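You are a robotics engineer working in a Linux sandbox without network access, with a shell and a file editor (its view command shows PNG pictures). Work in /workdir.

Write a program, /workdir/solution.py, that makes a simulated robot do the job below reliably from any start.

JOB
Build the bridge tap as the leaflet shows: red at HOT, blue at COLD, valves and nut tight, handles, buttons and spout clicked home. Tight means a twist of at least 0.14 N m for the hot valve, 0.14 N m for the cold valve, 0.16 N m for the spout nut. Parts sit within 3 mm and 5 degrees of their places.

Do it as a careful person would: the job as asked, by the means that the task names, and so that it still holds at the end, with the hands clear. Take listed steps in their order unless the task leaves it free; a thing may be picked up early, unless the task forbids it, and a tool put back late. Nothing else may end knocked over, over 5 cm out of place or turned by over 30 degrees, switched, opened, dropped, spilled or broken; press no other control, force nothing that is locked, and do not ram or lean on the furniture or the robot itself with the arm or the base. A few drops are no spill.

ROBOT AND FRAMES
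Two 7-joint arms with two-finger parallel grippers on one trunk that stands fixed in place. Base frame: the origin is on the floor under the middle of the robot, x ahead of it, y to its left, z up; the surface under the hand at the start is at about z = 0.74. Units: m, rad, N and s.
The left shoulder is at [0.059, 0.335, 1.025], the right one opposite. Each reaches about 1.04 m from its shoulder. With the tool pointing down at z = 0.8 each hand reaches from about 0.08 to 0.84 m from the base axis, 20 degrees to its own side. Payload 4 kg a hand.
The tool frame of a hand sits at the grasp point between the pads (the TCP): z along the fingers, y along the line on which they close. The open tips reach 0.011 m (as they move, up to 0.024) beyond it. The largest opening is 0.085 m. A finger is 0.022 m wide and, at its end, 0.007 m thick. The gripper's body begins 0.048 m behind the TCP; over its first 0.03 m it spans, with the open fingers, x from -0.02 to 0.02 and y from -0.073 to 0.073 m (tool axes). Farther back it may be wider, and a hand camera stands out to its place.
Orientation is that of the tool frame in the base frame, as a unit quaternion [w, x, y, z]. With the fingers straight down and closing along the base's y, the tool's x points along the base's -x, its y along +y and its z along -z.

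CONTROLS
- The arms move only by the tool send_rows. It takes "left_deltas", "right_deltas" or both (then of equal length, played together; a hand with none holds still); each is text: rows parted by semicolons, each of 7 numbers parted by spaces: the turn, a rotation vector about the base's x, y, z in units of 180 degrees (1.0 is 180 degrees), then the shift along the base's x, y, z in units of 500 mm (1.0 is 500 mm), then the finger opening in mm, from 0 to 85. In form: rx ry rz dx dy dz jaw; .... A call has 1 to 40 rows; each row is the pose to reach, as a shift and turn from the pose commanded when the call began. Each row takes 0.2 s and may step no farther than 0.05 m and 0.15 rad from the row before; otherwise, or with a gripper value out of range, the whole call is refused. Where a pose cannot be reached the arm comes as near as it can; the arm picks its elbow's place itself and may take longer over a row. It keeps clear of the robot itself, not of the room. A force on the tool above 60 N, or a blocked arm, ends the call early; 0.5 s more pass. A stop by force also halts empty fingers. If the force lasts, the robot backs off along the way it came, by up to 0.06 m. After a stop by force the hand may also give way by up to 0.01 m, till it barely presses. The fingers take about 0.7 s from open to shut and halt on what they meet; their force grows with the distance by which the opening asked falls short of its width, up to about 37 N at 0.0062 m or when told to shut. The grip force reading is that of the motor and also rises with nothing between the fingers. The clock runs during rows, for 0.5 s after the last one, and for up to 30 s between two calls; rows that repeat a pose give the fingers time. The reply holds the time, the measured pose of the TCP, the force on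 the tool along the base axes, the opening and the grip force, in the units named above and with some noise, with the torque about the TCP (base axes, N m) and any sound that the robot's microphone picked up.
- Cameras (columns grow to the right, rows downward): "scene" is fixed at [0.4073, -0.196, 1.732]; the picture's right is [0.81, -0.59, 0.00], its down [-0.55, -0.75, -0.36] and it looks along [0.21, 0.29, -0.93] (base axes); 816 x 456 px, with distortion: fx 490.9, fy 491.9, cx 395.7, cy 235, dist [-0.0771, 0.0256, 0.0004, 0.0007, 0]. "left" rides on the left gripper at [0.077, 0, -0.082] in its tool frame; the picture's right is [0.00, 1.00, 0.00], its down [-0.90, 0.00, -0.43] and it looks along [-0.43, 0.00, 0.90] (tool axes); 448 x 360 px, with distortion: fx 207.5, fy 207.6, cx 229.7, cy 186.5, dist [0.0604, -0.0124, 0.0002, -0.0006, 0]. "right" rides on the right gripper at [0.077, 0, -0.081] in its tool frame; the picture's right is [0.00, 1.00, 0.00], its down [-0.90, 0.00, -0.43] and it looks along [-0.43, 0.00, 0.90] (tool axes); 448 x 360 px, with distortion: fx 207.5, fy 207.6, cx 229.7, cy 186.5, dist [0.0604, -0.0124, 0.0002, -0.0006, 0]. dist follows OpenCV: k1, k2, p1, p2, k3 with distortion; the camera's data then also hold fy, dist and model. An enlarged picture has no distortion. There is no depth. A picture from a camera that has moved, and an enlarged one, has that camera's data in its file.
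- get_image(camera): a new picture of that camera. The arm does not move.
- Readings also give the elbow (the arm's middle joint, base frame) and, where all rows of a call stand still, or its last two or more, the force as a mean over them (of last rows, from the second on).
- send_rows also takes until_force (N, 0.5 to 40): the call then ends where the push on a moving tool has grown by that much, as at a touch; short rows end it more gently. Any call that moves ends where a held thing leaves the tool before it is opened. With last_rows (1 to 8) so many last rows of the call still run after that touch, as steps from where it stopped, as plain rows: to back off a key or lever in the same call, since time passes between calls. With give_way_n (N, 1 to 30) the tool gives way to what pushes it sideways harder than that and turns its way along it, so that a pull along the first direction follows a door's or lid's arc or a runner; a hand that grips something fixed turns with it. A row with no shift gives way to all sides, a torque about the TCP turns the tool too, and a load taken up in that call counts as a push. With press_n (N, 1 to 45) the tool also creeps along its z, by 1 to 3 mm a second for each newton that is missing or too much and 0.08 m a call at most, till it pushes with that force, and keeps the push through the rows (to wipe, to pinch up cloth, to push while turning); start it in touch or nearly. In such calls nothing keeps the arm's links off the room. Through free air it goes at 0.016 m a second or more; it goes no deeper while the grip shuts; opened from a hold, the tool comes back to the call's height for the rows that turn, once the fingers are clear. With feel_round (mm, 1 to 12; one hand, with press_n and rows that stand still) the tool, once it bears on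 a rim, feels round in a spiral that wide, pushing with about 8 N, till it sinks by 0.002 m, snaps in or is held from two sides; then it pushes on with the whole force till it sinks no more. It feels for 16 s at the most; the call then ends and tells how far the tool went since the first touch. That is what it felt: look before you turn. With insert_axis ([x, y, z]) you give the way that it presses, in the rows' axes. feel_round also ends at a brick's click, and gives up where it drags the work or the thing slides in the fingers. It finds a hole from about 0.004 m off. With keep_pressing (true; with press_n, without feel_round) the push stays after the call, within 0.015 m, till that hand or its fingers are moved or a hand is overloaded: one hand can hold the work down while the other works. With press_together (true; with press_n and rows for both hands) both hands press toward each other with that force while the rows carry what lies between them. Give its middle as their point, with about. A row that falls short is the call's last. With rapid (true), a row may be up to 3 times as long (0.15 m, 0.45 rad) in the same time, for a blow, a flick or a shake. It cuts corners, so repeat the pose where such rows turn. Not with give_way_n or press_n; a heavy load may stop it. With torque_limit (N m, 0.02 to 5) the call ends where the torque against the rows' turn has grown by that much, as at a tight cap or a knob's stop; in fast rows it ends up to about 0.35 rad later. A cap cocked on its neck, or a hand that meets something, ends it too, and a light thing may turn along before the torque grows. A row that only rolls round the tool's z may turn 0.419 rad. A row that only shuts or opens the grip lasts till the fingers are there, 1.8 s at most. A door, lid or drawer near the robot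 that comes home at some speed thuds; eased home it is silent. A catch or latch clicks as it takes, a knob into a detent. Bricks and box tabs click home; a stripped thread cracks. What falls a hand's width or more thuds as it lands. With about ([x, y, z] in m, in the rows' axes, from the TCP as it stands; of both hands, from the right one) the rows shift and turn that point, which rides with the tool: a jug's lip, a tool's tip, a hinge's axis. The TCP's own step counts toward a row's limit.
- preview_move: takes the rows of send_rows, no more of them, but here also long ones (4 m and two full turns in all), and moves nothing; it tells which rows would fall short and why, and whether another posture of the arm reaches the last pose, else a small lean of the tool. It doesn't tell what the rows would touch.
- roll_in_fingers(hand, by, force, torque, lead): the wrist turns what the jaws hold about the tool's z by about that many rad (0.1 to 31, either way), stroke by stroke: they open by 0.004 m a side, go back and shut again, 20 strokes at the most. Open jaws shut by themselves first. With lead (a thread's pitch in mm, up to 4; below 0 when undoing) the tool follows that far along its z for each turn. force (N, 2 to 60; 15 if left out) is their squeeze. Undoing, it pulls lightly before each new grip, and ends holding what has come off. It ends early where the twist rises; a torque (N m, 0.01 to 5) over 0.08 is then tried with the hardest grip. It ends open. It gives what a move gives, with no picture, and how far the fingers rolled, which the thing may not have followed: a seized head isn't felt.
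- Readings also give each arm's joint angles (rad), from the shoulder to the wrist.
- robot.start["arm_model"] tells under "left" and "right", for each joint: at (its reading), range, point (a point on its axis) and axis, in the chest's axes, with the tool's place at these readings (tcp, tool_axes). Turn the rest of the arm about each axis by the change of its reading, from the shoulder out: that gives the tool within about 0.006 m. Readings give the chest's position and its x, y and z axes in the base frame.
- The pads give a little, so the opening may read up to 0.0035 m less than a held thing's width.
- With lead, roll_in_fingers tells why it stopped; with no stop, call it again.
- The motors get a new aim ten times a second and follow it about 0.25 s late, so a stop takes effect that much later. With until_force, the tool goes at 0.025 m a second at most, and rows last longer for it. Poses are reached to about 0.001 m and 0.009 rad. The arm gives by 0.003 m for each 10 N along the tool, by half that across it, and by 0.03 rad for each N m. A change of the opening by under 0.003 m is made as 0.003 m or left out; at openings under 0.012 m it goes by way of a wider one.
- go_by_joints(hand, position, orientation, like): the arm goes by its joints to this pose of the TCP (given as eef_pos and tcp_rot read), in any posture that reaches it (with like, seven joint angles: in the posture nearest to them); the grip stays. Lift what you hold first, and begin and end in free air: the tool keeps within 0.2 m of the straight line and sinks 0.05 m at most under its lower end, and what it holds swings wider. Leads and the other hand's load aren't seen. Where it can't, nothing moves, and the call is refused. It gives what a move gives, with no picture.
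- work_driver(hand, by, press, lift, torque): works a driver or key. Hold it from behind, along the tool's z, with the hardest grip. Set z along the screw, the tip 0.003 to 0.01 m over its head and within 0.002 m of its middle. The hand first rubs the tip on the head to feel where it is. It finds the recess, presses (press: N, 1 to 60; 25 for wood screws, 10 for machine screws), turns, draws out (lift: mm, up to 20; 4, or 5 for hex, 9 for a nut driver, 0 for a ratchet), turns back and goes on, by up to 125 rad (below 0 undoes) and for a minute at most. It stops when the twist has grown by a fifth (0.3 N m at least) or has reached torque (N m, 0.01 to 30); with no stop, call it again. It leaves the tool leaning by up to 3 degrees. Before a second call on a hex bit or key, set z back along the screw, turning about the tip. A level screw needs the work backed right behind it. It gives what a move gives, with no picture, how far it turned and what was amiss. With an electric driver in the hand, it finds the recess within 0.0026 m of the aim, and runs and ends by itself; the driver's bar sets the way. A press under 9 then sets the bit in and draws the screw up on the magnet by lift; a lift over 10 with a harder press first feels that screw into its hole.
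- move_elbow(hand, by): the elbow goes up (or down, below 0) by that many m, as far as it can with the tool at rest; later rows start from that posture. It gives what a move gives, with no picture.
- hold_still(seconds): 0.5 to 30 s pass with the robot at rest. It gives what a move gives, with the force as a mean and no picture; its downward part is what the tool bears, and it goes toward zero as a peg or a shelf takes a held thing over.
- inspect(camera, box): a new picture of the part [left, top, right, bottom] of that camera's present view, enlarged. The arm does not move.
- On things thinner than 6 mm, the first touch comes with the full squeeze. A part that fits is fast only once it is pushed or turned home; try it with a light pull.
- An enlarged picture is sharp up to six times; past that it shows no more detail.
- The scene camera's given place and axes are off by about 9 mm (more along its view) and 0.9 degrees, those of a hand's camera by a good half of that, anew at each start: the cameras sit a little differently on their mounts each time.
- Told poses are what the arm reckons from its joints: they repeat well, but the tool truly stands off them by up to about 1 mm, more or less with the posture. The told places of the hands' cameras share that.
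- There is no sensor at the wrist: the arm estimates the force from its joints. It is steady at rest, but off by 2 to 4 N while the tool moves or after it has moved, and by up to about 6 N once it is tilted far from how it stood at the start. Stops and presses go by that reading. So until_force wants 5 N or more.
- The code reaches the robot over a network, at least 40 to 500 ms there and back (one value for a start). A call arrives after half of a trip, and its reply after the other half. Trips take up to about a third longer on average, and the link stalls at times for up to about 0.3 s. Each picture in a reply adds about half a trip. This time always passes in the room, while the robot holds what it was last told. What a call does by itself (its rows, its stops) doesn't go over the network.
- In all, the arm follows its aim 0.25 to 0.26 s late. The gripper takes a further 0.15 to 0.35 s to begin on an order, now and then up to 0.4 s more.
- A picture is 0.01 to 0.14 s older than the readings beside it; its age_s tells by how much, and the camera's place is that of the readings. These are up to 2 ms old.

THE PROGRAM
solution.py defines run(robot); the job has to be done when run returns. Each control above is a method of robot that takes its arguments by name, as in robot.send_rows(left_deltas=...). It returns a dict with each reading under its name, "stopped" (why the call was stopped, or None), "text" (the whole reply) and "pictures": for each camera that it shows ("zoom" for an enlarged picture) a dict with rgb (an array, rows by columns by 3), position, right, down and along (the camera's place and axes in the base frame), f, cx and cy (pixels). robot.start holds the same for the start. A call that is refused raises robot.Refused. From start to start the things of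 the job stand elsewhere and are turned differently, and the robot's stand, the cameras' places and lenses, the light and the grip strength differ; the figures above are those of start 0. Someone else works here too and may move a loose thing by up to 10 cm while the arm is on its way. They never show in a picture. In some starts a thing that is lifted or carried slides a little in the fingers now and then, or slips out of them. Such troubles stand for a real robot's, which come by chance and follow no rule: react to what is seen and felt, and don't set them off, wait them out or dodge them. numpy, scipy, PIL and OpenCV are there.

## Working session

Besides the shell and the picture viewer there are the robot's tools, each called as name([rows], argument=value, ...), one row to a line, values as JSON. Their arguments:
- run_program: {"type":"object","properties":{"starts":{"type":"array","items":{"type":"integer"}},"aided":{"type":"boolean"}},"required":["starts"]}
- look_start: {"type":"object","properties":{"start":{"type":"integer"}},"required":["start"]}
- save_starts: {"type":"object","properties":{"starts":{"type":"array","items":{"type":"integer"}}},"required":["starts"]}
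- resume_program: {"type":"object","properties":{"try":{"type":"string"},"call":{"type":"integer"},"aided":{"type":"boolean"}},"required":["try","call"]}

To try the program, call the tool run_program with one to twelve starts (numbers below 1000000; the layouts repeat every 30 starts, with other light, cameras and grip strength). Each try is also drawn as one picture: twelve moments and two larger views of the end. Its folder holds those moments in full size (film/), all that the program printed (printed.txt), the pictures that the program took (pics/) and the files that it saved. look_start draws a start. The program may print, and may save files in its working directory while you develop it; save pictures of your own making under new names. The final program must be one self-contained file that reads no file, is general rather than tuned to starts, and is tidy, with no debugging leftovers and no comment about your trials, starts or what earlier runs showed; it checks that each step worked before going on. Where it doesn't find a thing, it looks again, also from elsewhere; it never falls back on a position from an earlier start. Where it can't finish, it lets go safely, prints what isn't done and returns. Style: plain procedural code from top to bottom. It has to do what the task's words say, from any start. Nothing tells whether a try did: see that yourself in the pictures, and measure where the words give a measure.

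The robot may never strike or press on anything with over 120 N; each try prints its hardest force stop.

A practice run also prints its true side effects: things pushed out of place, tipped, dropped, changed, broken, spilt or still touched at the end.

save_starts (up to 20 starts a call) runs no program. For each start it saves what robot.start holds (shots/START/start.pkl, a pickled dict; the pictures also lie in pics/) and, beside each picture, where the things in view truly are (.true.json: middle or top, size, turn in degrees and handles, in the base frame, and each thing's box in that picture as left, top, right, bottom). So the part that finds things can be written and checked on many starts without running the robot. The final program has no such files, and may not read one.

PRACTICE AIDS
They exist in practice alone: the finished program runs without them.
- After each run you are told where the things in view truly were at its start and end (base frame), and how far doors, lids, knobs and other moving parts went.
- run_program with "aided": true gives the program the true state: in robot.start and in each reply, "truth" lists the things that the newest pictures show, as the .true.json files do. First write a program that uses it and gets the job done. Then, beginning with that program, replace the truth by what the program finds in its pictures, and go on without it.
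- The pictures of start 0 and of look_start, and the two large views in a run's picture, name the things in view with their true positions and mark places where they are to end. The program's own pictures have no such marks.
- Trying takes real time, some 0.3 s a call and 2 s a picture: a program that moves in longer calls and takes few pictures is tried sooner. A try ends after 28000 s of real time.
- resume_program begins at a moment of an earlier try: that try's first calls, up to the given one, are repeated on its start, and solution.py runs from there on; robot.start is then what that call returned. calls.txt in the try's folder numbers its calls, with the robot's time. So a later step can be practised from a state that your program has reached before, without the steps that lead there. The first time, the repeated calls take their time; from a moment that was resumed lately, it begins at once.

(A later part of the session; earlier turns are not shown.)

run_program(starts=[150,151,152,153,154,155,156,157,158,159,160,161])

```text
start 150: the program ran to its end; ended at 841 s after 398 calls; force stops 0; side effects: none; picture: runs/043_start150/film.png
truly, at the start (base frame, m): valve shroud middle [0.595, 0.27, 0.763], turned -90.0 degrees; valve shroud middle [0.675, 0.27, 0.763], turned -90.0 degrees; bearing ring middle [0.755, 0.27, 0.755], turned -90.0 degrees; hot valve middle [0.66, 0.18, 0.783], turned -90.0 degrees; hot handle middle [0.595, -0.28, 0.764], turned -90.0 degrees; hot button middle [0.765, 0.18, 0.775], turned -90.0 degrees; cold valve middle [0.595, 0.18, 0.783], turned -90.0 degrees; cold handle middle [0.695, -0.28, 0.764], turned -70.0 degrees; cold button middle [0.715, 0.18, 0.775], turned -90.0 degrees; spout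 nut middle [0.57, -0.185, 0.759], turned -90.0 degrees; swivel spout middle [0.82, -0.074, 0.828], turned 180.0 degrees; tap body middle [0.665, 0.0, 0.792], turned -90.0 degrees; tap board middle [0.685, 0.0, 0.761], turned -90.0 degrees
truly, at the end (base frame, m): valve shroud middle [0.666, 0.074, 0.825], turned -120.0 degrees; valve shroud middle [0.665, -0.076, 0.825], turned -120.0 degrees; bearing ring middle [0.665, -0.001, 0.821], turned -121.0 degrees; hot valve middle [0.666, 0.075, 0.823], turned -87.0 degrees; hot handle middle [0.666, 0.075, 0.852], turned -90.0 degrees; hot button middle [0.666, 0.075, 0.867], turned -106.0 degrees; cold valve middle [0.666, -0.075, 0.823], turned -105.0 degrees; cold button middle [0.666, -0.075, 0.867], turned -135.0 degrees; spout nut middle [0.666, 0.0, 0.833], turned -76.0 degrees; swivel spout middle [0.611, 0.0, 0.889], turned -90.0 degrees
The tap is built: valves and nut tight; handles, buttons and spout clicked home.

start 151: the program ran to its end; ended at 776 s after 431 calls; force stops 0; side effects: none; picture: runs/043_start151/film.png
truly, at the start (base frame, m): valve shroud middle [0.595, 0.27, 0.763], turned -90.0 degrees; valve shroud middle [0.675, 0.27, 0.763], turned -90.0 degrees; bearing ring middle [0.755, 0.27, 0.755], turned -90.0 degrees; hot valve middle [0.66, 0.18, 0.783], turned -90.0 degrees; hot handle middle [0.595, -0.28, 0.764], turned -90.0 degrees; hot button middle [0.765, 0.18, 0.775], turned -90.0 degrees; cold valve middle [0.595, 0.18, 0.783], turned -90.0 degrees; cold handle middle [0.695, -0.28, 0.764], turned -70.0 degrees; cold button middle [0.715, 0.18, 0.775], turned -90.0 degrees; spout nut middle [0.57, -0.185, 0.759], turned -90.0 degrees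; swivel spout middle [0.82, -0.073, 0.828], turned 180.0 degrees; tap body middle [0.665, 0.0, 0.792], turned -90.0 degrees
truly, at the end (base frame, m): valve shroud middle [0.666, 0.074, 0.825], turned -120.0 degrees; valve shroud middle [0.666, -0.075, 0.825], turned -120.0 degrees; bearing ring middle [0.666, 0.0, 0.821], turned -109.0 degrees; hot valve middle [0.666, 0.075, 0.823], turned -90.0 degrees; hot handle middle [0.666, 0.075, 0.852], turned -87.0 degrees; hot button middle [0.666, 0.075, 0.867], turned -106.0 degrees; cold valve middle [0.666, -0.075, 0.823], turned -104.0 degrees; cold handle middle [0.666, -0.075, 0.852], turned -90.0 degrees; cold button middle [0.666, -0.075, 0.867], turned -135.0 degrees; spout nut middle [0.666, 0.0, 0.833], turned -75.0 degrees; swivel spout middle [0.611, 0.0, 0.889], turned -91.0 degrees
The hot handle has slipped out of the fingers.
Looking for the hot handle again.
The tap is built: valves and nut tight; handles, buttons and spout clicked home.

start 152: the program ran to its end; ended at 886 s after 401 calls; force stops 0; side effects: none; picture: runs/043_start152/film.png
truly, at the start (base frame, m): valve shroud middle [0.595, 0.27, 0.763], turned -90.0 degrees; valve shroud middle [0.675, 0.27, 0.763], turned -90.0 degrees; bearing ring middle [0.755, 0.27, 0.755], turned -90.0 degrees; hot valve middle [0.66, 0.18, 0.783], turned -90.0 degrees; hot handle middle [0.595, -0.28, 0.764], turned -90.0 degrees; hot button middle [0.765, 0.18, 0.775], turned -90.0 degrees; cold valve middle [0.595, 0.18, 0.783], turned -90.0 degrees; cold handle middle [0.695, -0.28, 0.764], turned -70.0 degrees; cold button middle [0.715, 0.18, 0.775], turned -90.0 degrees; spout nut middle [0.57, -0.185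, 0.759], turned -90.0 degrees; swivel spout middle [0.82, -0.074, 0.828], turned 180.0 degrees; tap body middle [0.665, 0.0, 0.792], turned -90.0 degrees; tap board middle [0.685, 0.0, 0.761], turned -90.0 degrees
truly, at the end (base frame, m): valve shroud middle [0.666, -0.076, 0.825], turned -120.0 degrees; valve shroud middle [0.666, 0.075, 0.825], turned -120.0 degrees; bearing ring middle [0.666, 0.0, 0.821], turned -120.0 degrees; hot valve middle [0.666, 0.075, 0.823], turned -88.0 degrees; hot handle middle [0.666, 0.075, 0.852], turned -88.0 degrees; hot button middle [0.666, 0.075, 0.867], turned -105.0 degrees; cold valve middle [0.666, -0.075, 0.823], turned -103.0 degrees; cold handle middle [0.666, -0.075, 0.852], turned -89.0 degrees; cold button middle [0.666, -0.075, 0.867], turned -135.0 degrees; spout nut middle [0.666, 0.0, 0.833], turned -74.0 degrees; swivel spout middle [0.612, 0.0, 0.889], turned -90.0 degrees
The tap is built: valves and nut tight; handles, buttons and spout clicked home.

start 153: the program ran to its end; ended at 812 s after 409 calls; force stops 0; side effects: none; picture: runs/043_start153/film.png
truly, at the start (base frame, m): valve shroud middle [0.595, 0.27, 0.763], turned -90.0 degrees; valve shroud middle [0.675, 0.27, 0.763], turned -90.0 degrees; bearing ring middle [0.755, 0.27, 0.755], turned -90.0 degrees; hot valve middle [0.66, 0.18, 0.783], turned -90.0 degrees; hot handle middle [0.595, -0.28, 0.764], turned -90.0 degrees; hot button middle [0.765, 0.18, 0.775], turned -90.0 degrees; cold valve middle [0.595, 0.18, 0.783], turned -90.0 degrees; cold handle middle [0.695, -0.28, 0.764], turned -70.0 degrees; cold button middle [0.715, 0.18, 0.775], turned -90.0 degrees; spout nut middle [0.57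, -0.185, 0.759], turned -90.0 degrees; swivel spout middle [0.82, -0.074, 0.828], turned 180.0 degrees; tap body middle [0.665, 0.0, 0.792], turned -90.0 degrees; tap board middle [0.685, 0.0, 0.761], turned -90.0 degrees
truly, at the end (base frame, m): valve shroud middle [0.665, 0.075, 0.825], turned -106.0 degrees; valve shroud middle [0.665, -0.076, 0.825], turned -121.0 degrees; bearing ring middle [0.665, -0.001, 0.821], turned -121.0 degrees; hot valve middle [0.665, 0.075, 0.823], turned -90.0 degrees; hot handle middle [0.665, 0.075, 0.852], turned -89.0 degrees; hot button middle [0.665, 0.075, 0.867], turned -90.0 degrees; cold valve middle [0.665, -0.075, 0.823], turned -102.0 degrees; cold handle middle [0.665, -0.075, 0.852], turned -90.0 degrees; cold button middle [0.665, -0.075, 0.867], turned -135.0 degrees; spout nut middle [0.665, 0.0, 0.833], turned -75.0 degrees; swivel spout middle [0.611, 0.0, 0.889], turned -91.0 degrees
The tap is built: valves and nut tight; handles, buttons and spout clicked home.

start 154: the program ran to its end; ended at 826 s after 399 calls; force stops 0; side effects: none; picture: runs/043_start154/film.png
truly, at the start (base frame, m): valve shroud middle [0.595, 0.27, 0.763], turned -90.0 degrees; valve shroud middle [0.675, 0.27, 0.763], turned -90.0 degrees; bearing ring middle [0.755, 0.27, 0.755], turned -90.0 degrees; hot valve middle [0.66, 0.18, 0.783], turned -90.0 degrees; hot handle middle [0.595, -0.28, 0.764], turned -90.0 degrees; hot button middle [0.765, 0.18, 0.775], turned -90.0 degrees; cold valve middle [0.595, 0.18, 0.783], turned -90.0 degrees; cold handle middle [0.695, -0.28, 0.764], turned -70.0 degrees; cold button middle [0.715, 0.18, 0.775], turned -90.0 degrees; spout nut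 middle [0.57, -0.185, 0.759], turned -90.0 degrees; swivel spout middle [0.82, -0.074, 0.828], turned 180.0 degrees; tap body middle [0.665, 0.0, 0.792], turned -90.0 degrees; tap board middle [0.685, 0.0, 0.761], turned -90.0 degrees
truly, at the end (base frame, m): valve shroud middle [0.665, 0.075, 0.825], turned -120.0 degrees; valve shroud middle [0.665, -0.075, 0.825], turned -120.0 degrees; bearing ring middle [0.666, -0.001, 0.821], turned -120.0 degrees; hot valve middle [0.666, 0.075, 0.823], turned -104.0 degrees; hot handle middle [0.666, 0.075, 0.852], turned -90.0 degrees; hot button middle [0.666, 0.075, 0.867], turned -106.0 degrees; cold valve middle [0.665, -0.075, 0.823], turned -105.0 degrees; cold handle middle [0.665, -0.075, 0.852], turned -90.0 degrees; cold button middle [0.665, -0.075, 0.867], turned -135.0 degrees; spout nut middle [0.665, 0.0, 0.833], turned -90.0 degrees; swivel spout middle [0.611, 0.0, 0.889], turned -90.0 degrees
The tap is built: valves and nut tight; handles, buttons and spout clicked home.

start 155: the program ran to its end; ended at 897 s after 444 calls; force stops 0; side effects: none; picture: runs/043_start155/film.png
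truly, at the start (base frame, m): valve shroud middle [0.595, 0.27, 0.763], turned -90.0 degrees; valve shroud middle [0.675, 0.27, 0.763], turned -90.0 degrees; bearing ring middle [0.755, 0.27, 0.755], turned -90.0 degrees; hot valve middle [0.66, 0.18, 0.783], turned -90.0 degrees; hot handle middle [0.595, -0.28, 0.764], turned -90.0 degrees; hot button middle [0.765, 0.18, 0.775], turned -90.0 degrees; cold valve middle [0.595, 0.18, 0.783], turned -90.0 degrees; cold handle middle [0.695, -0.28, 0.764], turned -70.0 degrees; cold button middle [0.715, 0.18, 0.775], turned -90.0 degrees; spout nut middle [0.57, -0.185, 0.759], turned -90.0 degrees; swivel spout middle [0.82, -0.074, 0.828], turned 180.0 degrees; tap body middle [0.665, 0.0, 0.792], turned -90.0 degrees; tap board middle [0.685, 0.0, 0.761], turned -90.0 degrees
truly, at the end (base frame, m): valve shroud middle [0.666, 0.075, 0.825], turned -120.0 degrees; valve shroud middle [0.666, -0.075, 0.825], turned -120.0 degrees; bearing ring middle [0.666, 0.0, 0.821], turned -120.0 degrees; hot valve middle [0.665, 0.075, 0.823], turned -92.0 degrees; hot handle middle [0.665, 0.075, 0.852], turned -90.0 degrees; hot button middle [0.665, 0.075, 0.867], turned -105.0 degrees; cold valve middle [0.665, -0.075, 0.823], turned -104.0 degrees; cold handle middle [0.665, -0.075, 0.852], turned -90.0 degrees; cold button middle [0.665, -0.075, 0.867], turned -135.0 degrees; spout nut middle [0.665, 0.0, 0.833], turned -73.0 degrees; swivel spout middle [0.611, 0.0, 0.889], turned -90.0 degrees
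The tap is built: valves and nut tight; handles, buttons and spout clicked home.

start 156: the program ran to its end; ended at 785 s after 415 calls; force stops 0; side effects: none; picture: runs/043_start156/film.png
truly, at the start (base frame, m): valve shroud middle [0.595, 0.27, 0.763], turned -90.0 degrees; valve shroud middle [0.675, 0.27, 0.763], turned -90.0 degrees; bearing ring middle [0.755, 0.27, 0.755], turned -90.0 degrees; hot valve middle [0.66, 0.18, 0.783], turned -90.0 degrees; hot handle middle [0.595, -0.28, 0.764], turned -90.0 degrees; hot button middle [0.765, 0.18, 0.775], turned -90.0 degrees; cold valve middle [0.595, 0.18, 0.783], turned -90.0 degrees; cold handle middle [0.695, -0.28, 0.764], turned -70.0 degrees; cold button middle [0.715, 0.18, 0.775], turned -90.0 degrees; spout nut middle [0.57, -0.185, 0.759], turned -90.0 degrees; swivel spout middle [0.82, -0.073, 0.828], turned 180.0 degrees; tap body middle [0.665, 0.0, 0.792], turned -90.0 degrees
truly, at the end (base frame, m): valve shroud middle [0.666, -0.075, 0.825], turned -120.0 degrees; valve shroud middle [0.665, 0.076, 0.825], turned -119.0 degrees; bearing ring middle [0.665, 0.001, 0.821], turned -120.0 degrees; hot valve middle [0.665, 0.075, 0.823], turned -87.0 degrees; hot handle middle [0.665, 0.075, 0.852], turned -90.0 degrees; hot button middle [0.665, 0.075, 0.867], turned -105.0 degrees; cold valve middle [0.665, -0.075, 0.823], turned -109.0 degrees; cold handle middle [0.665, -0.075, 0.852], turned -89.0 degrees; cold button middle [0.665, -0.075, 0.867], turned -134.0 degrees; spout nut middle [0.665, 0.0, 0.833], turned -88.0 degrees; swivel spout middle [0.611, 0.0, 0.889], turned -90.0 degrees
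The tap is built: valves and nut tight; handles, buttons and spout clicked home.

start 157: the program ran to its end; ended at 748 s after 411 calls; force stops 0; side effects: none; picture: runs/043_start157/film.png
truly, at the start (base frame, m): valve shroud middle [0.595, 0.27, 0.763], turned -90.0 degrees; valve shroud middle [0.675, 0.27, 0.763], turned -90.0 degrees; bearing ring middle [0.755, 0.27, 0.755], turned -90.0 degrees; hot valve middle [0.66, 0.18, 0.783], turned -90.0 degrees; hot handle middle [0.595, -0.28, 0.764], turned -90.0 degrees; hot button middle [0.765, 0.18, 0.775], turned -90.0 degrees; cold valve middle [0.595, 0.18, 0.783], turned -90.0 degrees; cold handle middle [0.695, -0.28, 0.764], turned -70.0 degrees; cold button middle [0.715, 0.18, 0.775], turned -90.0 degrees; spout nut middle [0.57, -0.185, 0.759], turned -90.0 degrees; swivel spout middle [0.82, -0.074, 0.828], turned 180.0 degrees; tap body middle [0.665, 0.0, 0.792], turned -90.0 degrees
truly, at the end (base frame, m): valve shroud middle [0.666, -0.076, 0.825], turned -121.0 degrees; valve shroud middle [0.666, 0.074, 0.825], turned -120.0 degrees; bearing ring middle [0.666, -0.001, 0.821], turned -120.0 degrees; hot valve middle [0.666, 0.075, 0.823], turned -105.0 degrees; hot handle middle [0.666, 0.075, 0.852], turned -90.0 degrees; hot button middle [0.666, 0.075, 0.867], turned -105.0 degrees; cold valve middle [0.666, -0.075, 0.823], turned -105.0 degrees; cold handle middle [0.666, -0.075, 0.852], turned -90.0 degrees; cold button middle [0.666, -0.075, 0.867], turned -135.0 degrees; spout nut middle [0.666, 0.0, 0.833], turned -73.0 degrees; swivel spout middle [0.611, 0.001, 0.889], turned -91.0 degrees
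The tap is built: valves and nut tight; handles, buttons and spout clicked home.

start 158: the program ran to its end; ended at 979 s after 455 calls; force stops 0; side effects: none; picture: runs/043_start158/film.png
truly, at the start (base frame, m): valve shroud middle [0.595, 0.27, 0.763], turned -90.0 degrees; valve shroud middle [0.675, 0.27, 0.763], turned -90.0 degrees; bearing ring middle [0.755, 0.27, 0.755], turned -90.0 degrees; hot valve middle [0.66, 0.18, 0.783], turned -90.0 degrees; hot handle middle [0.595, -0.28, 0.764], turned -90.0 degrees; hot button middle [0.765, 0.18, 0.775], turned -90.0 degrees; cold valve middle [0.595, 0.18, 0.783], turned -90.0 degrees; cold handle middle [0.695, -0.28, 0.764], turned -70.0 degrees; cold button middle [0.715, 0.18, 0.775], turned -90.0 degrees; spout nut middle [0.57, -0.185, 0.759], turned -90.0 degrees; swivel spout middle [0.82, -0.074, 0.828], turned 180.0 degrees; tap body middle [0.665, 0.0, 0.792], turned -90.0 degrees; tap board middle [0.685, 0.0, 0.761], turned -90.0 degrees
truly, at the end (base frame, m): valve shroud middle [0.666, 0.074, 0.825], turned -120.0 degrees; valve shroud middle [0.666, -0.076, 0.825], turned -120.0 degrees; bearing ring middle [0.666, -0.001, 0.821], turned -133.0 degrees; hot valve middle [0.666, 0.075, 0.823], turned -105.0 degrees; hot handle middle [0.666, 0.075, 0.852], turned -90.0 degrees; hot button middle [0.666, 0.075, 0.867], turned -105.0 degrees; cold valve middle [0.666, -0.075, 0.823], turned -104.0 degrees; cold handle middle [0.666, -0.075, 0.852], turned -90.0 degrees; cold button middle [0.666, -0.075, 0.867], turned -135.0 degrees; spout nut middle [0.666, 0.0, 0.833], turned -72.0 degrees; swivel spout middle [0.612, 0.0, 0.889], turned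 -90.0 degrees
Looking for the ring again.
The tap is built: valves and nut tight; handles, buttons and spout clicked home.

start 159: the program ran to its end; ended at 731 s after 428 calls; force stops 0; side effects: none; picture: runs/043_start159/film.png
truly, at the start (base frame, m): valve shroud middle [0.595, 0.27, 0.763], turned -90.0 degrees; valve shroud middle [0.675, 0.27, 0.763], turned -90.0 degrees; bearing ring middle [0.755, 0.27, 0.755], turned -90.0 degrees; hot valve middle [0.66, 0.18, 0.783], turned -90.0 degrees; hot handle middle [0.595, -0.28, 0.764], turned -90.0 degrees; hot button middle [0.765, 0.18, 0.775], turned -90.0 degrees; cold valve middle [0.595, 0.18, 0.783], turned -90.0 degrees; cold handle middle [0.695, -0.28, 0.764], turned -70.0 degrees; cold button middle [0.715, 0.18, 0.775], turned -90.0 degrees; spout nut middle [0.57, -0.185, 0.759], turned -90.0 degrees; swivel spout middle [0.82, -0.073, 0.828], turned 180.0 degrees; tap body middle [0.665, 0.0, 0.792], turned -90.0 degrees; tap board middle [0.685, 0.0, 0.761], turned -90.0 degrees
truly, at the end (base frame, m): valve shroud middle [0.665, 0.075, 0.825], turned -40.0 degrees; valve shroud middle [0.665, -0.075, 0.825], turned -120.0 degrees; bearing ring middle [0.665, 0.0, 0.821], turned -120.0 degrees; hot valve middle [0.666, 0.075, 0.823], turned -104.0 degrees; hot handle middle [0.666, 0.075, 0.852], turned -90.0 degrees; hot button middle [0.666, 0.075, 0.867], turned -105.0 degrees; cold valve middle [0.665, -0.075, 0.823], turned -103.0 degrees; cold handle middle [0.665, -0.075, 0.852], turned -90.0 degrees; cold button middle [0.665, -0.075, 0.867], turned -135.0 degrees; spout nut middle [0.666, 0.0, 0.833], turned -75.0 degrees; swivel spout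 middle [0.611, 0.0, 0.889], turned -90.0 degrees
Looking for the hot shroud again.
The tap is built: valves and nut tight; handles, buttons and spout clicked home.

start 160: the program ran to its end; ended at 858 s after 437 calls; force stops 0; side effects: none; picture: runs/043_start160/film.png
truly, at the start (base frame, m): valve shroud middle [0.595, 0.27, 0.763], turned -90.0 degrees; valve shroud middle [0.675, 0.27, 0.763], turned -90.0 degrees; bearing ring middle [0.755, 0.27, 0.755], turned -90.0 degrees; hot valve middle [0.66, 0.18, 0.783], turned -90.0 degrees; hot handle middle [0.595, -0.28, 0.764], turned -90.0 degrees; hot button middle [0.765, 0.18, 0.775], turned -90.0 degrees; cold valve middle [0.595, 0.18, 0.783], turned -90.0 degrees; cold handle middle [0.695, -0.28, 0.764], turned -70.0 degrees; cold button middle [0.715, 0.18, 0.775], turned -90.0 degrees; spout nut middle [0.57, -0.185, 0.759], turned -90.0 degrees; swivel spout middle [0.82, -0.074, 0.828], turned 180.0 degrees; tap body middle [0.665, 0.0, 0.792], turned -90.0 degrees; tap board middle [0.685, 0.0, 0.761], turned -90.0 degrees
truly, at the end (base frame, m): valve shroud middle [0.666, 0.074, 0.825], turned -120.0 degrees; valve shroud middle [0.666, -0.076, 0.825], turned -120.0 degrees; bearing ring middle [0.665, 0.0, 0.821], turned -121.0 degrees; hot valve middle [0.666, 0.075, 0.823], turned -89.0 degrees; hot handle middle [0.666, 0.075, 0.852], turned -90.0 degrees; hot button middle [0.666, 0.075, 0.867], turned -107.0 degrees; cold valve middle [0.666, -0.075, 0.823], turned -104.0 degrees; cold handle middle [0.666, -0.075, 0.852], turned -90.0 degrees; cold button middle [0.666, -0.075, 0.867], turned -135.0 degrees; spout nut middle [0.666, 0.0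, 0.833], turned -74.0 degrees; swivel spout middle [0.612, 0.0, 0.889], turned -90.0 degrees
The hot handle has slipped out of the fingers.
Looking for the hot handle again.
The tap is built: valves and nut tight; handles, buttons and spout clicked home.

start 161: the program ran to its end; ended at 778 s after 425 calls; force stops 0; side effects: none; picture: runs/043_start161/film.png
truly, at the start (base frame, m): valve shroud middle [0.595, 0.27, 0.763], turned -90.0 degrees; valve shroud middle [0.675, 0.27, 0.763], turned -90.0 degrees; bearing ring middle [0.755, 0.27, 0.755], turned -90.0 degrees; hot valve middle [0.66, 0.18, 0.783], turned -90.0 degrees; hot handle middle [0.595, -0.28, 0.764], turned -90.0 degrees; hot button middle [0.765, 0.18, 0.775], turned -90.0 degrees; cold valve middle [0.595, 0.18, 0.783], turned -90.0 degrees; cold handle middle [0.695, -0.28, 0.764], turned -70.0 degrees; cold button middle [0.715, 0.18, 0.775], turned -90.0 degrees; spout nut middle [0.57, -0.185, 0.759], turned -90.0 degrees; swivel spout middle [0.82, -0.074, 0.828], turned 180.0 degrees; tap body middle [0.665, 0.0, 0.792], turned -90.0 degrees; tap board middle [0.685, 0.0, 0.761], turned -90.0 degrees
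truly, at the end (base frame, m): valve shroud middle [0.665, -0.075, 0.825], turned -120.0 degrees; valve shroud middle [0.665, 0.075, 0.825], turned -120.0 degrees; bearing ring middle [0.665, 0.0, 0.821], turned -120.0 degrees; hot valve middle [0.665, 0.075, 0.823], turned -104.0 degrees; hot handle middle [0.665, 0.075, 0.852], turned -90.0 degrees; hot button middle [0.665, 0.075, 0.867], turned -105.0 degrees; cold valve middle [0.665, -0.075, 0.823], turned -105.0 degrees; cold handle middle [0.665, -0.075, 0.852], turned -90.0 degrees; cold button middle [0.665, -0.075, 0.867], turned -135.0 degrees; spout nut middle [0.665, 0.0, 0.833], turned -74.0 degrees; swivel spout middle [0.611, 0.0, 0.889], turned -90.0 degrees
The hot handle has slipped out of the fingers.
Looking for the hot handle again.
The tap is built: valves and nut tight; handles, buttons and spout clicked home.
```

```bash
cd /workdir && python3 - <<'EOF'
import glob, cv2, numpy as np
rows=[]
for d in sorted(glob.glob('runs/043_*')):
    p=sorted(glob.glob(d+'/pics/*_zoom.png'),key=lambda p:int(p.split('/')[-1].split('_')[0]))
    ims=[cv2.resize(cv2.imread(x),(224,180),interpolation=cv2.INTER_AREA) for x in p[-3:]]
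    im=np.hstack(ims); cv2.putText(im,d[-3:],(3,14),0,0.5,(0,255,255),1); rows.append(im)
cv2.imwrite('pics/ends043.png',np.vstack([np.hstack(rows[i:i+2]) for i in range(0,12,2)]))
EOF
```

```text
(no output)
```

View /workdir/pics/ends043.png

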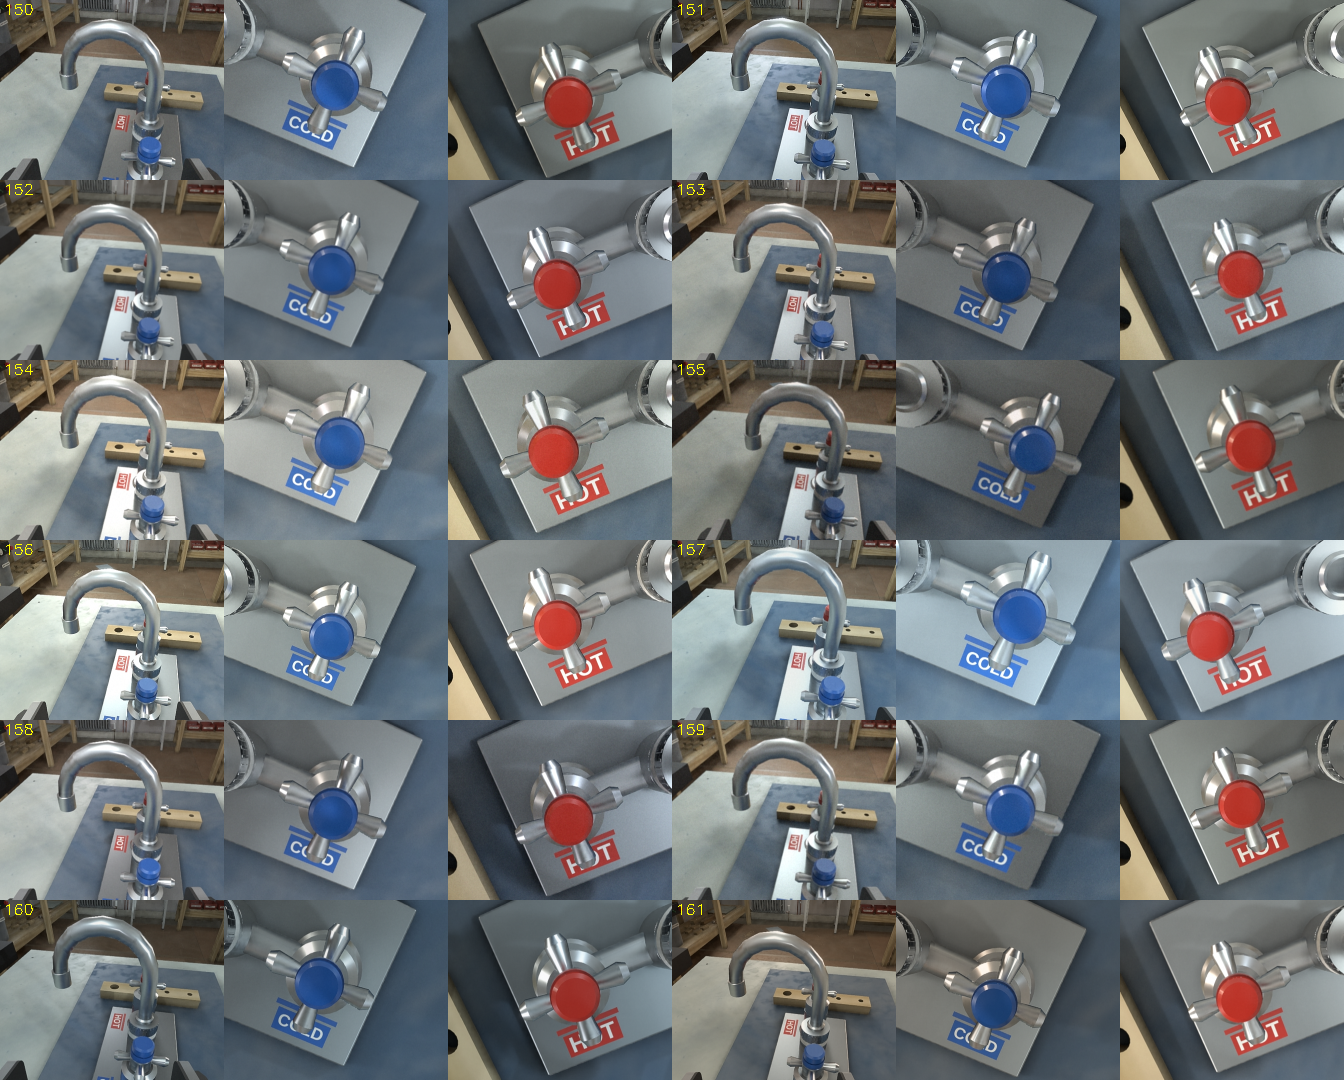

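```bash
cd /workdir && python3 - <<'EOF'
import glob, json, cv2, numpy as np
rows=[]
for s in (151,160,161):
    d=f'runs/043_start{s}'
    calls=[l.split() for l in open(d+'/calls.txt')]
    ins=[(int(c[0]),float(c[1])) for c in calls if c[3]=='inspect']
    p=sorted(glob.glob(d+'/pics/*_zoom.png'),key=lambda p:int(p.split('/')[-1].split('_')[0]))[-len(ins):]
    scene=[k for k,x in enumerate(p) if cv2.imread(x).shape[1]>600]
    k=scene[10]   # the extra scene picture, taken to look for the hot handle
    print(s,[ins[j] for j in scene[9:12]],[' '.join(c[i] for i in (0,1,3)) for c in calls if ins[k-1][0]<=int(c[0])<=ins[k][0]])
    ims=[cv2.resize(cv2.imread(x),(448 if j!=1 else 644,360)) for j,x in enumerate(p[k-1:k+3]) if j!=2]
    im=np.hstack(ims); cv2.putText(im,str(s),(3,14),0,0.5,(0,255,255),1); rows.append(im)
cv2.imwrite('pics/slips043.png',np.vstack(rows))
EOF
grep -h "LOST" runs/02[2489]_*/trace.txt | awk '{print $4, $8, $9}' | sed 's/\[0.*//' | sort | uniq -c | sort -rn | head -20
```

```text
151 [(305, 560.5), (316, 573.6), (354, 658.0)] ['307 563.3 inspect', '308 564.8 send_rows', '309 565.7 send_rows', '310 567.1 send_rows', '311 568.1 send_rows', '312 569.9 send_rows', '313 570.7 go_by_joints', '314 572.6 send_rows', '315 573.4 go_by_joints', '316 573.6 inspect']
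160 [(297, 580.0), (307, 592.7), (357, 726.7)] ['299 583.1 inspect', '300 584.6 send_rows', '301 586.1 send_rows', '302 587.2 send_rows', '303 588.8 send_rows', '304 589.7 go_by_joints', '305 591.5 send_rows', '306 592.5 go_by_joints', '307 592.7 inspect']
161 [(299, 552.4), (309, 565.2), (348, 661.9)] ['301 555.3 inspect', '302 556.7 send_rows', '303 557.9 send_rows', '304 558.9 send_rows', '305 561.1 send_rows', '306 562.0 go_by_joints', '307 564.2 send_rows', '308 565.1 go_by_joints', '309 565.2 inspect']
      2 valve ['put_down'] 
      2 shroud ['take'] 
      2 shroud ['bring'] 
      2 nut 0.771] ['bring']
      1 ring ['bring'] 
      1 nut 0.759] ['take']
      1 handle 0.764] ['take']
      1 handle 0.764] ['bring']
      1 button 0.869] ['sight_placed']
      1 button 0.868] ['sight_placed']
      1 button 0.867] ['sight_placed']
      1 button 0.82 ]
      1 button 0.789] ['lay_better']
      1 button 0.784] ['lay_better']
      1 button 0.751] ['put_down']
      1 button 0.75 ]
```

View /workdir/pics/slips043.png

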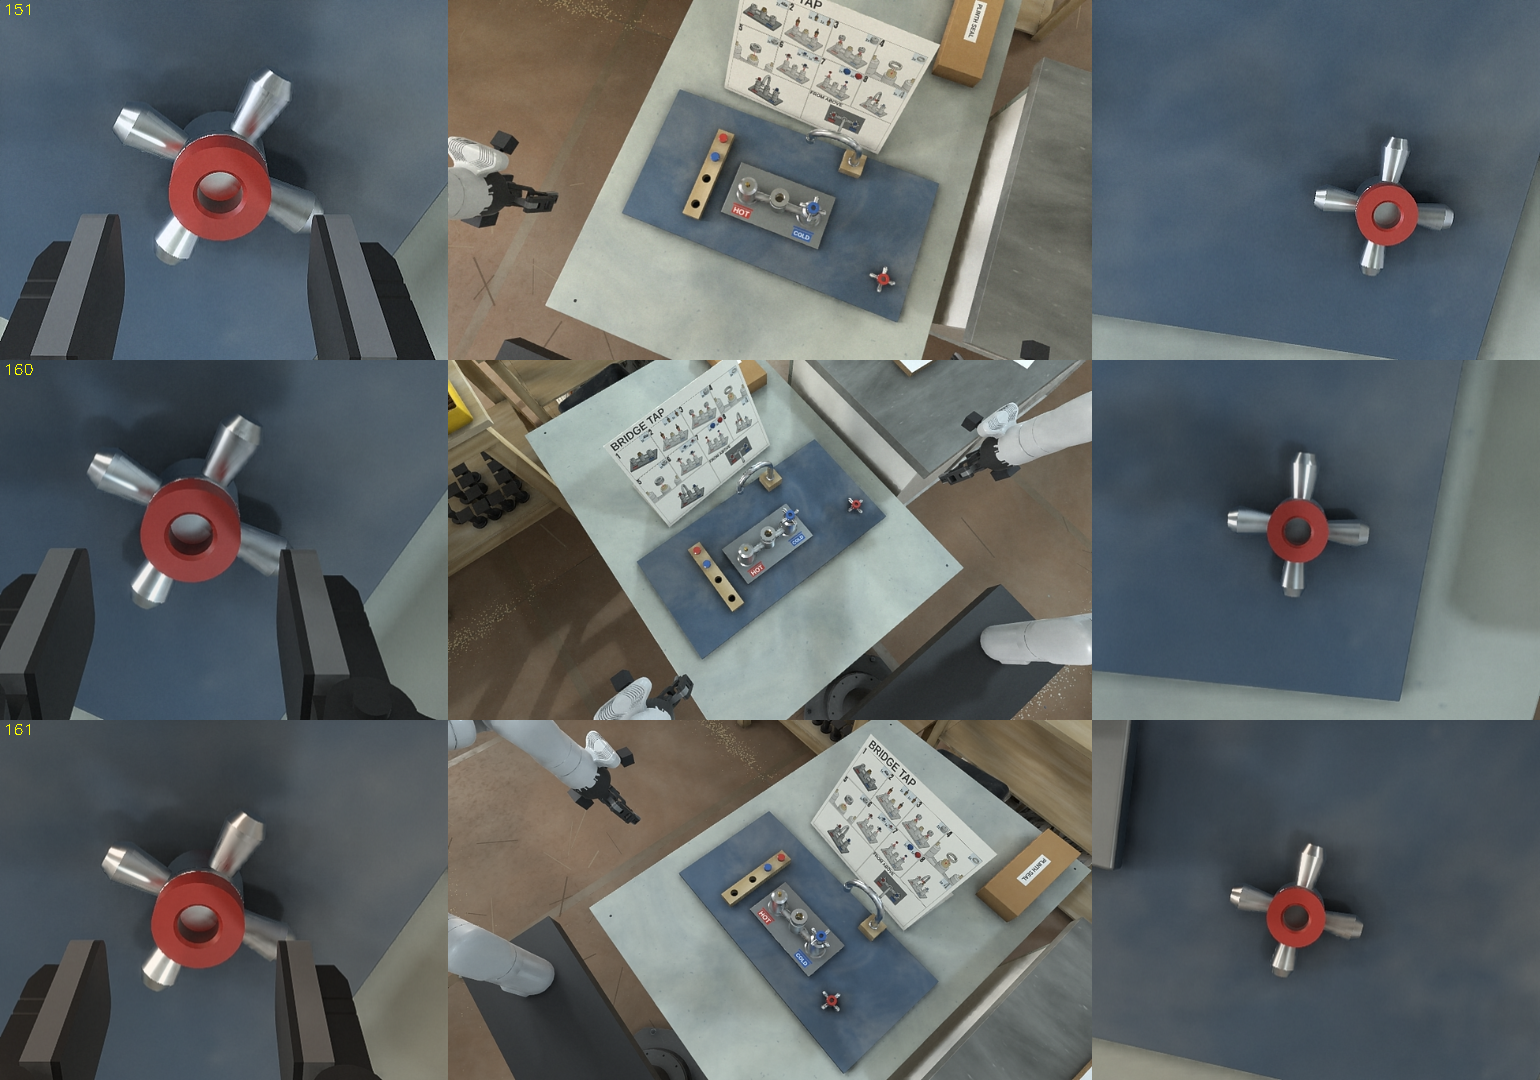

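```bash
cd /workdir && cat > solution.py <<'EOF'
def show(tag, r):
    print(tag, {k: r.get(k) for k in ("clock", "right_eef_pos", "right_grip_width", "right_grip_force", "right_force", "stopped", "heard")})

def run(robot):
    show("shut", robot.start)
    r = robot.inspect(camera="right", box=[140, 150, 320, 295])
    for k in range(3):
        show("lift", robot.send_rows(right_deltas="0 0 0 0 0 0.02 0"))
        robot.inspect(camera="right", box=[140, 150, 320, 295])
EOF
```

```text
(no output)
```

resume_program(try="043_start160", call=301)

```text
start 160: the program ran to its end; ended at 590 s after 7 calls; force stops 0; side effects: mt hot handle is still touched; picture: runs/044_start160/film.png
truly, at the start (base frame, m): valve shroud middle [0.595, 0.27, 0.763], turned -90.0 degrees; valve shroud middle [0.675, 0.27, 0.763], turned -90.0 degrees; bearing ring middle [0.755, 0.27, 0.755], turned -90.0 degrees; hot valve middle [0.66, 0.18, 0.783], turned -90.0 degrees; hot handle middle [0.595, -0.28, 0.764], turned -90.0 degrees; hot button middle [0.765, 0.18, 0.775], turned -90.0 degrees; cold valve middle [0.595, 0.18, 0.783], turned -90.0 degrees; cold handle middle [0.695, -0.28, 0.764], turned -70.0 degrees; cold button middle [0.715, 0.18, 0.775], turned -90.0 degrees; spout nut middle [0.57, -0.185, 0.759], turned -90.0 degrees; swivel spout middle [0.82, -0.074, 0.828], turned 180.0 degrees; tap body middle [0.665, 0.0, 0.792], turned -90.0 degrees; tap board middle [0.685, 0.0, 0.761], turned -90.0 degrees
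truly, at the end (base frame, m): valve shroud middle [0.665, 0.075, 0.825], turned -120.0 degrees; valve shroud middle [0.665, -0.075, 0.825], turned -120.0 degrees; bearing ring middle [0.665, 0.0, 0.821], turned -120.0 degrees; hot valve middle [0.665, 0.075, 0.823], turned -89.0 degrees; hot handle middle [0.596, -0.28, 0.794], turned -90.0 degrees; hot button middle [0.765, 0.18, 0.775], turned -90.0 degrees; cold valve middle [0.665, -0.075, 0.823], turned -104.0 degrees; cold handle middle [0.665, -0.075, 0.852], turned -90.0 degrees; cold button middle [0.715, 0.18, 0.775], turned -90.0 degrees; spout nut middle [0.665, 0.0, 0.833], turned -74.0 degrees; swivel spout middle [0.821, -0.074, 0.828], turned 180.0 degrees; tap body middle [0.665, 0.0, 0.792], turned -90.0 degrees; tap board middle [0.685, 0.0, 0.761], turned -90.0 degrees
shut {'clock': 586.1, 'right_eef_pos': [0.5935, -0.2811, 0.7939], 'right_grip_width': 0.0239, 'right_grip_force': 47.2, 'right_force': [-1.1, -0.2, 1.1], 'stopped': None, 'heard': None}
lift {'clock': 587.3, 'right_eef_pos': [0.5929, -0.2804, 0.8035], 'right_grip_width': 0.0239, 'right_grip_force': 46.8, 'right_force': [-1.1, 0.4, -0.8], 'stopped': None, 'heard': None}
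lift {'clock': 588.4, 'right_eef_pos': [0.5931, -0.2806, 0.8139], 'right_grip_width': 0.0239, 'right_grip_force': 46.3, 'right_force': [-0.4, 1.1, -2.7], 'stopped': None, 'heard': None}
lift {'clock': 589.5, 'right_eef_pos': [0.5944, -0.2805, 0.8239], 'right_grip_width': 0.0239, 'right_grip_force': 47.8, 'right_force': [-0.5, 0.5, -1.1], 'stopped': None, 'heard': None}
```

```bash
cd /workdir && cp dev/old/final_b.py solution.py && ls runs | tail -2
```

```text
043_start161
044_start160
```

```bash
cd /workdir && cmp solution.py dev/old/final_b.py && cmp solution.py runs/043_start161/solution.py && echo "same file as the last 12 tries" && python3 -m py_compile solution.py && python3 dev/lint.py && grep -nE "open\(|pickle|truth|DEV|np\.load|imread|imwrite|/workdir|time\.sleep" solution.py; grep -n "^import\|^from\|print(" solution.py
```

```text
same file as the last 12 tries
unused top: ['run']
long: []
count >120: 0
8:import itertools
10:import cv2
11:import numpy as np
12:from scipy.optimize import least_squares
13:from scipy.spatial.transform import Rotation
1383:    print(f"Looking for the {name_of(part)} again.")
1675:            print(f"The {name_of(part)} has slipped out of the fingers.")
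1819:        print("The tap's body was not found.")
1848:    print("\n".join(faults) or "The tap is built: valves and nut tight; handles, buttons and spout clicked home.")
1856:        print("The work was broken off:", repr(trouble))
```

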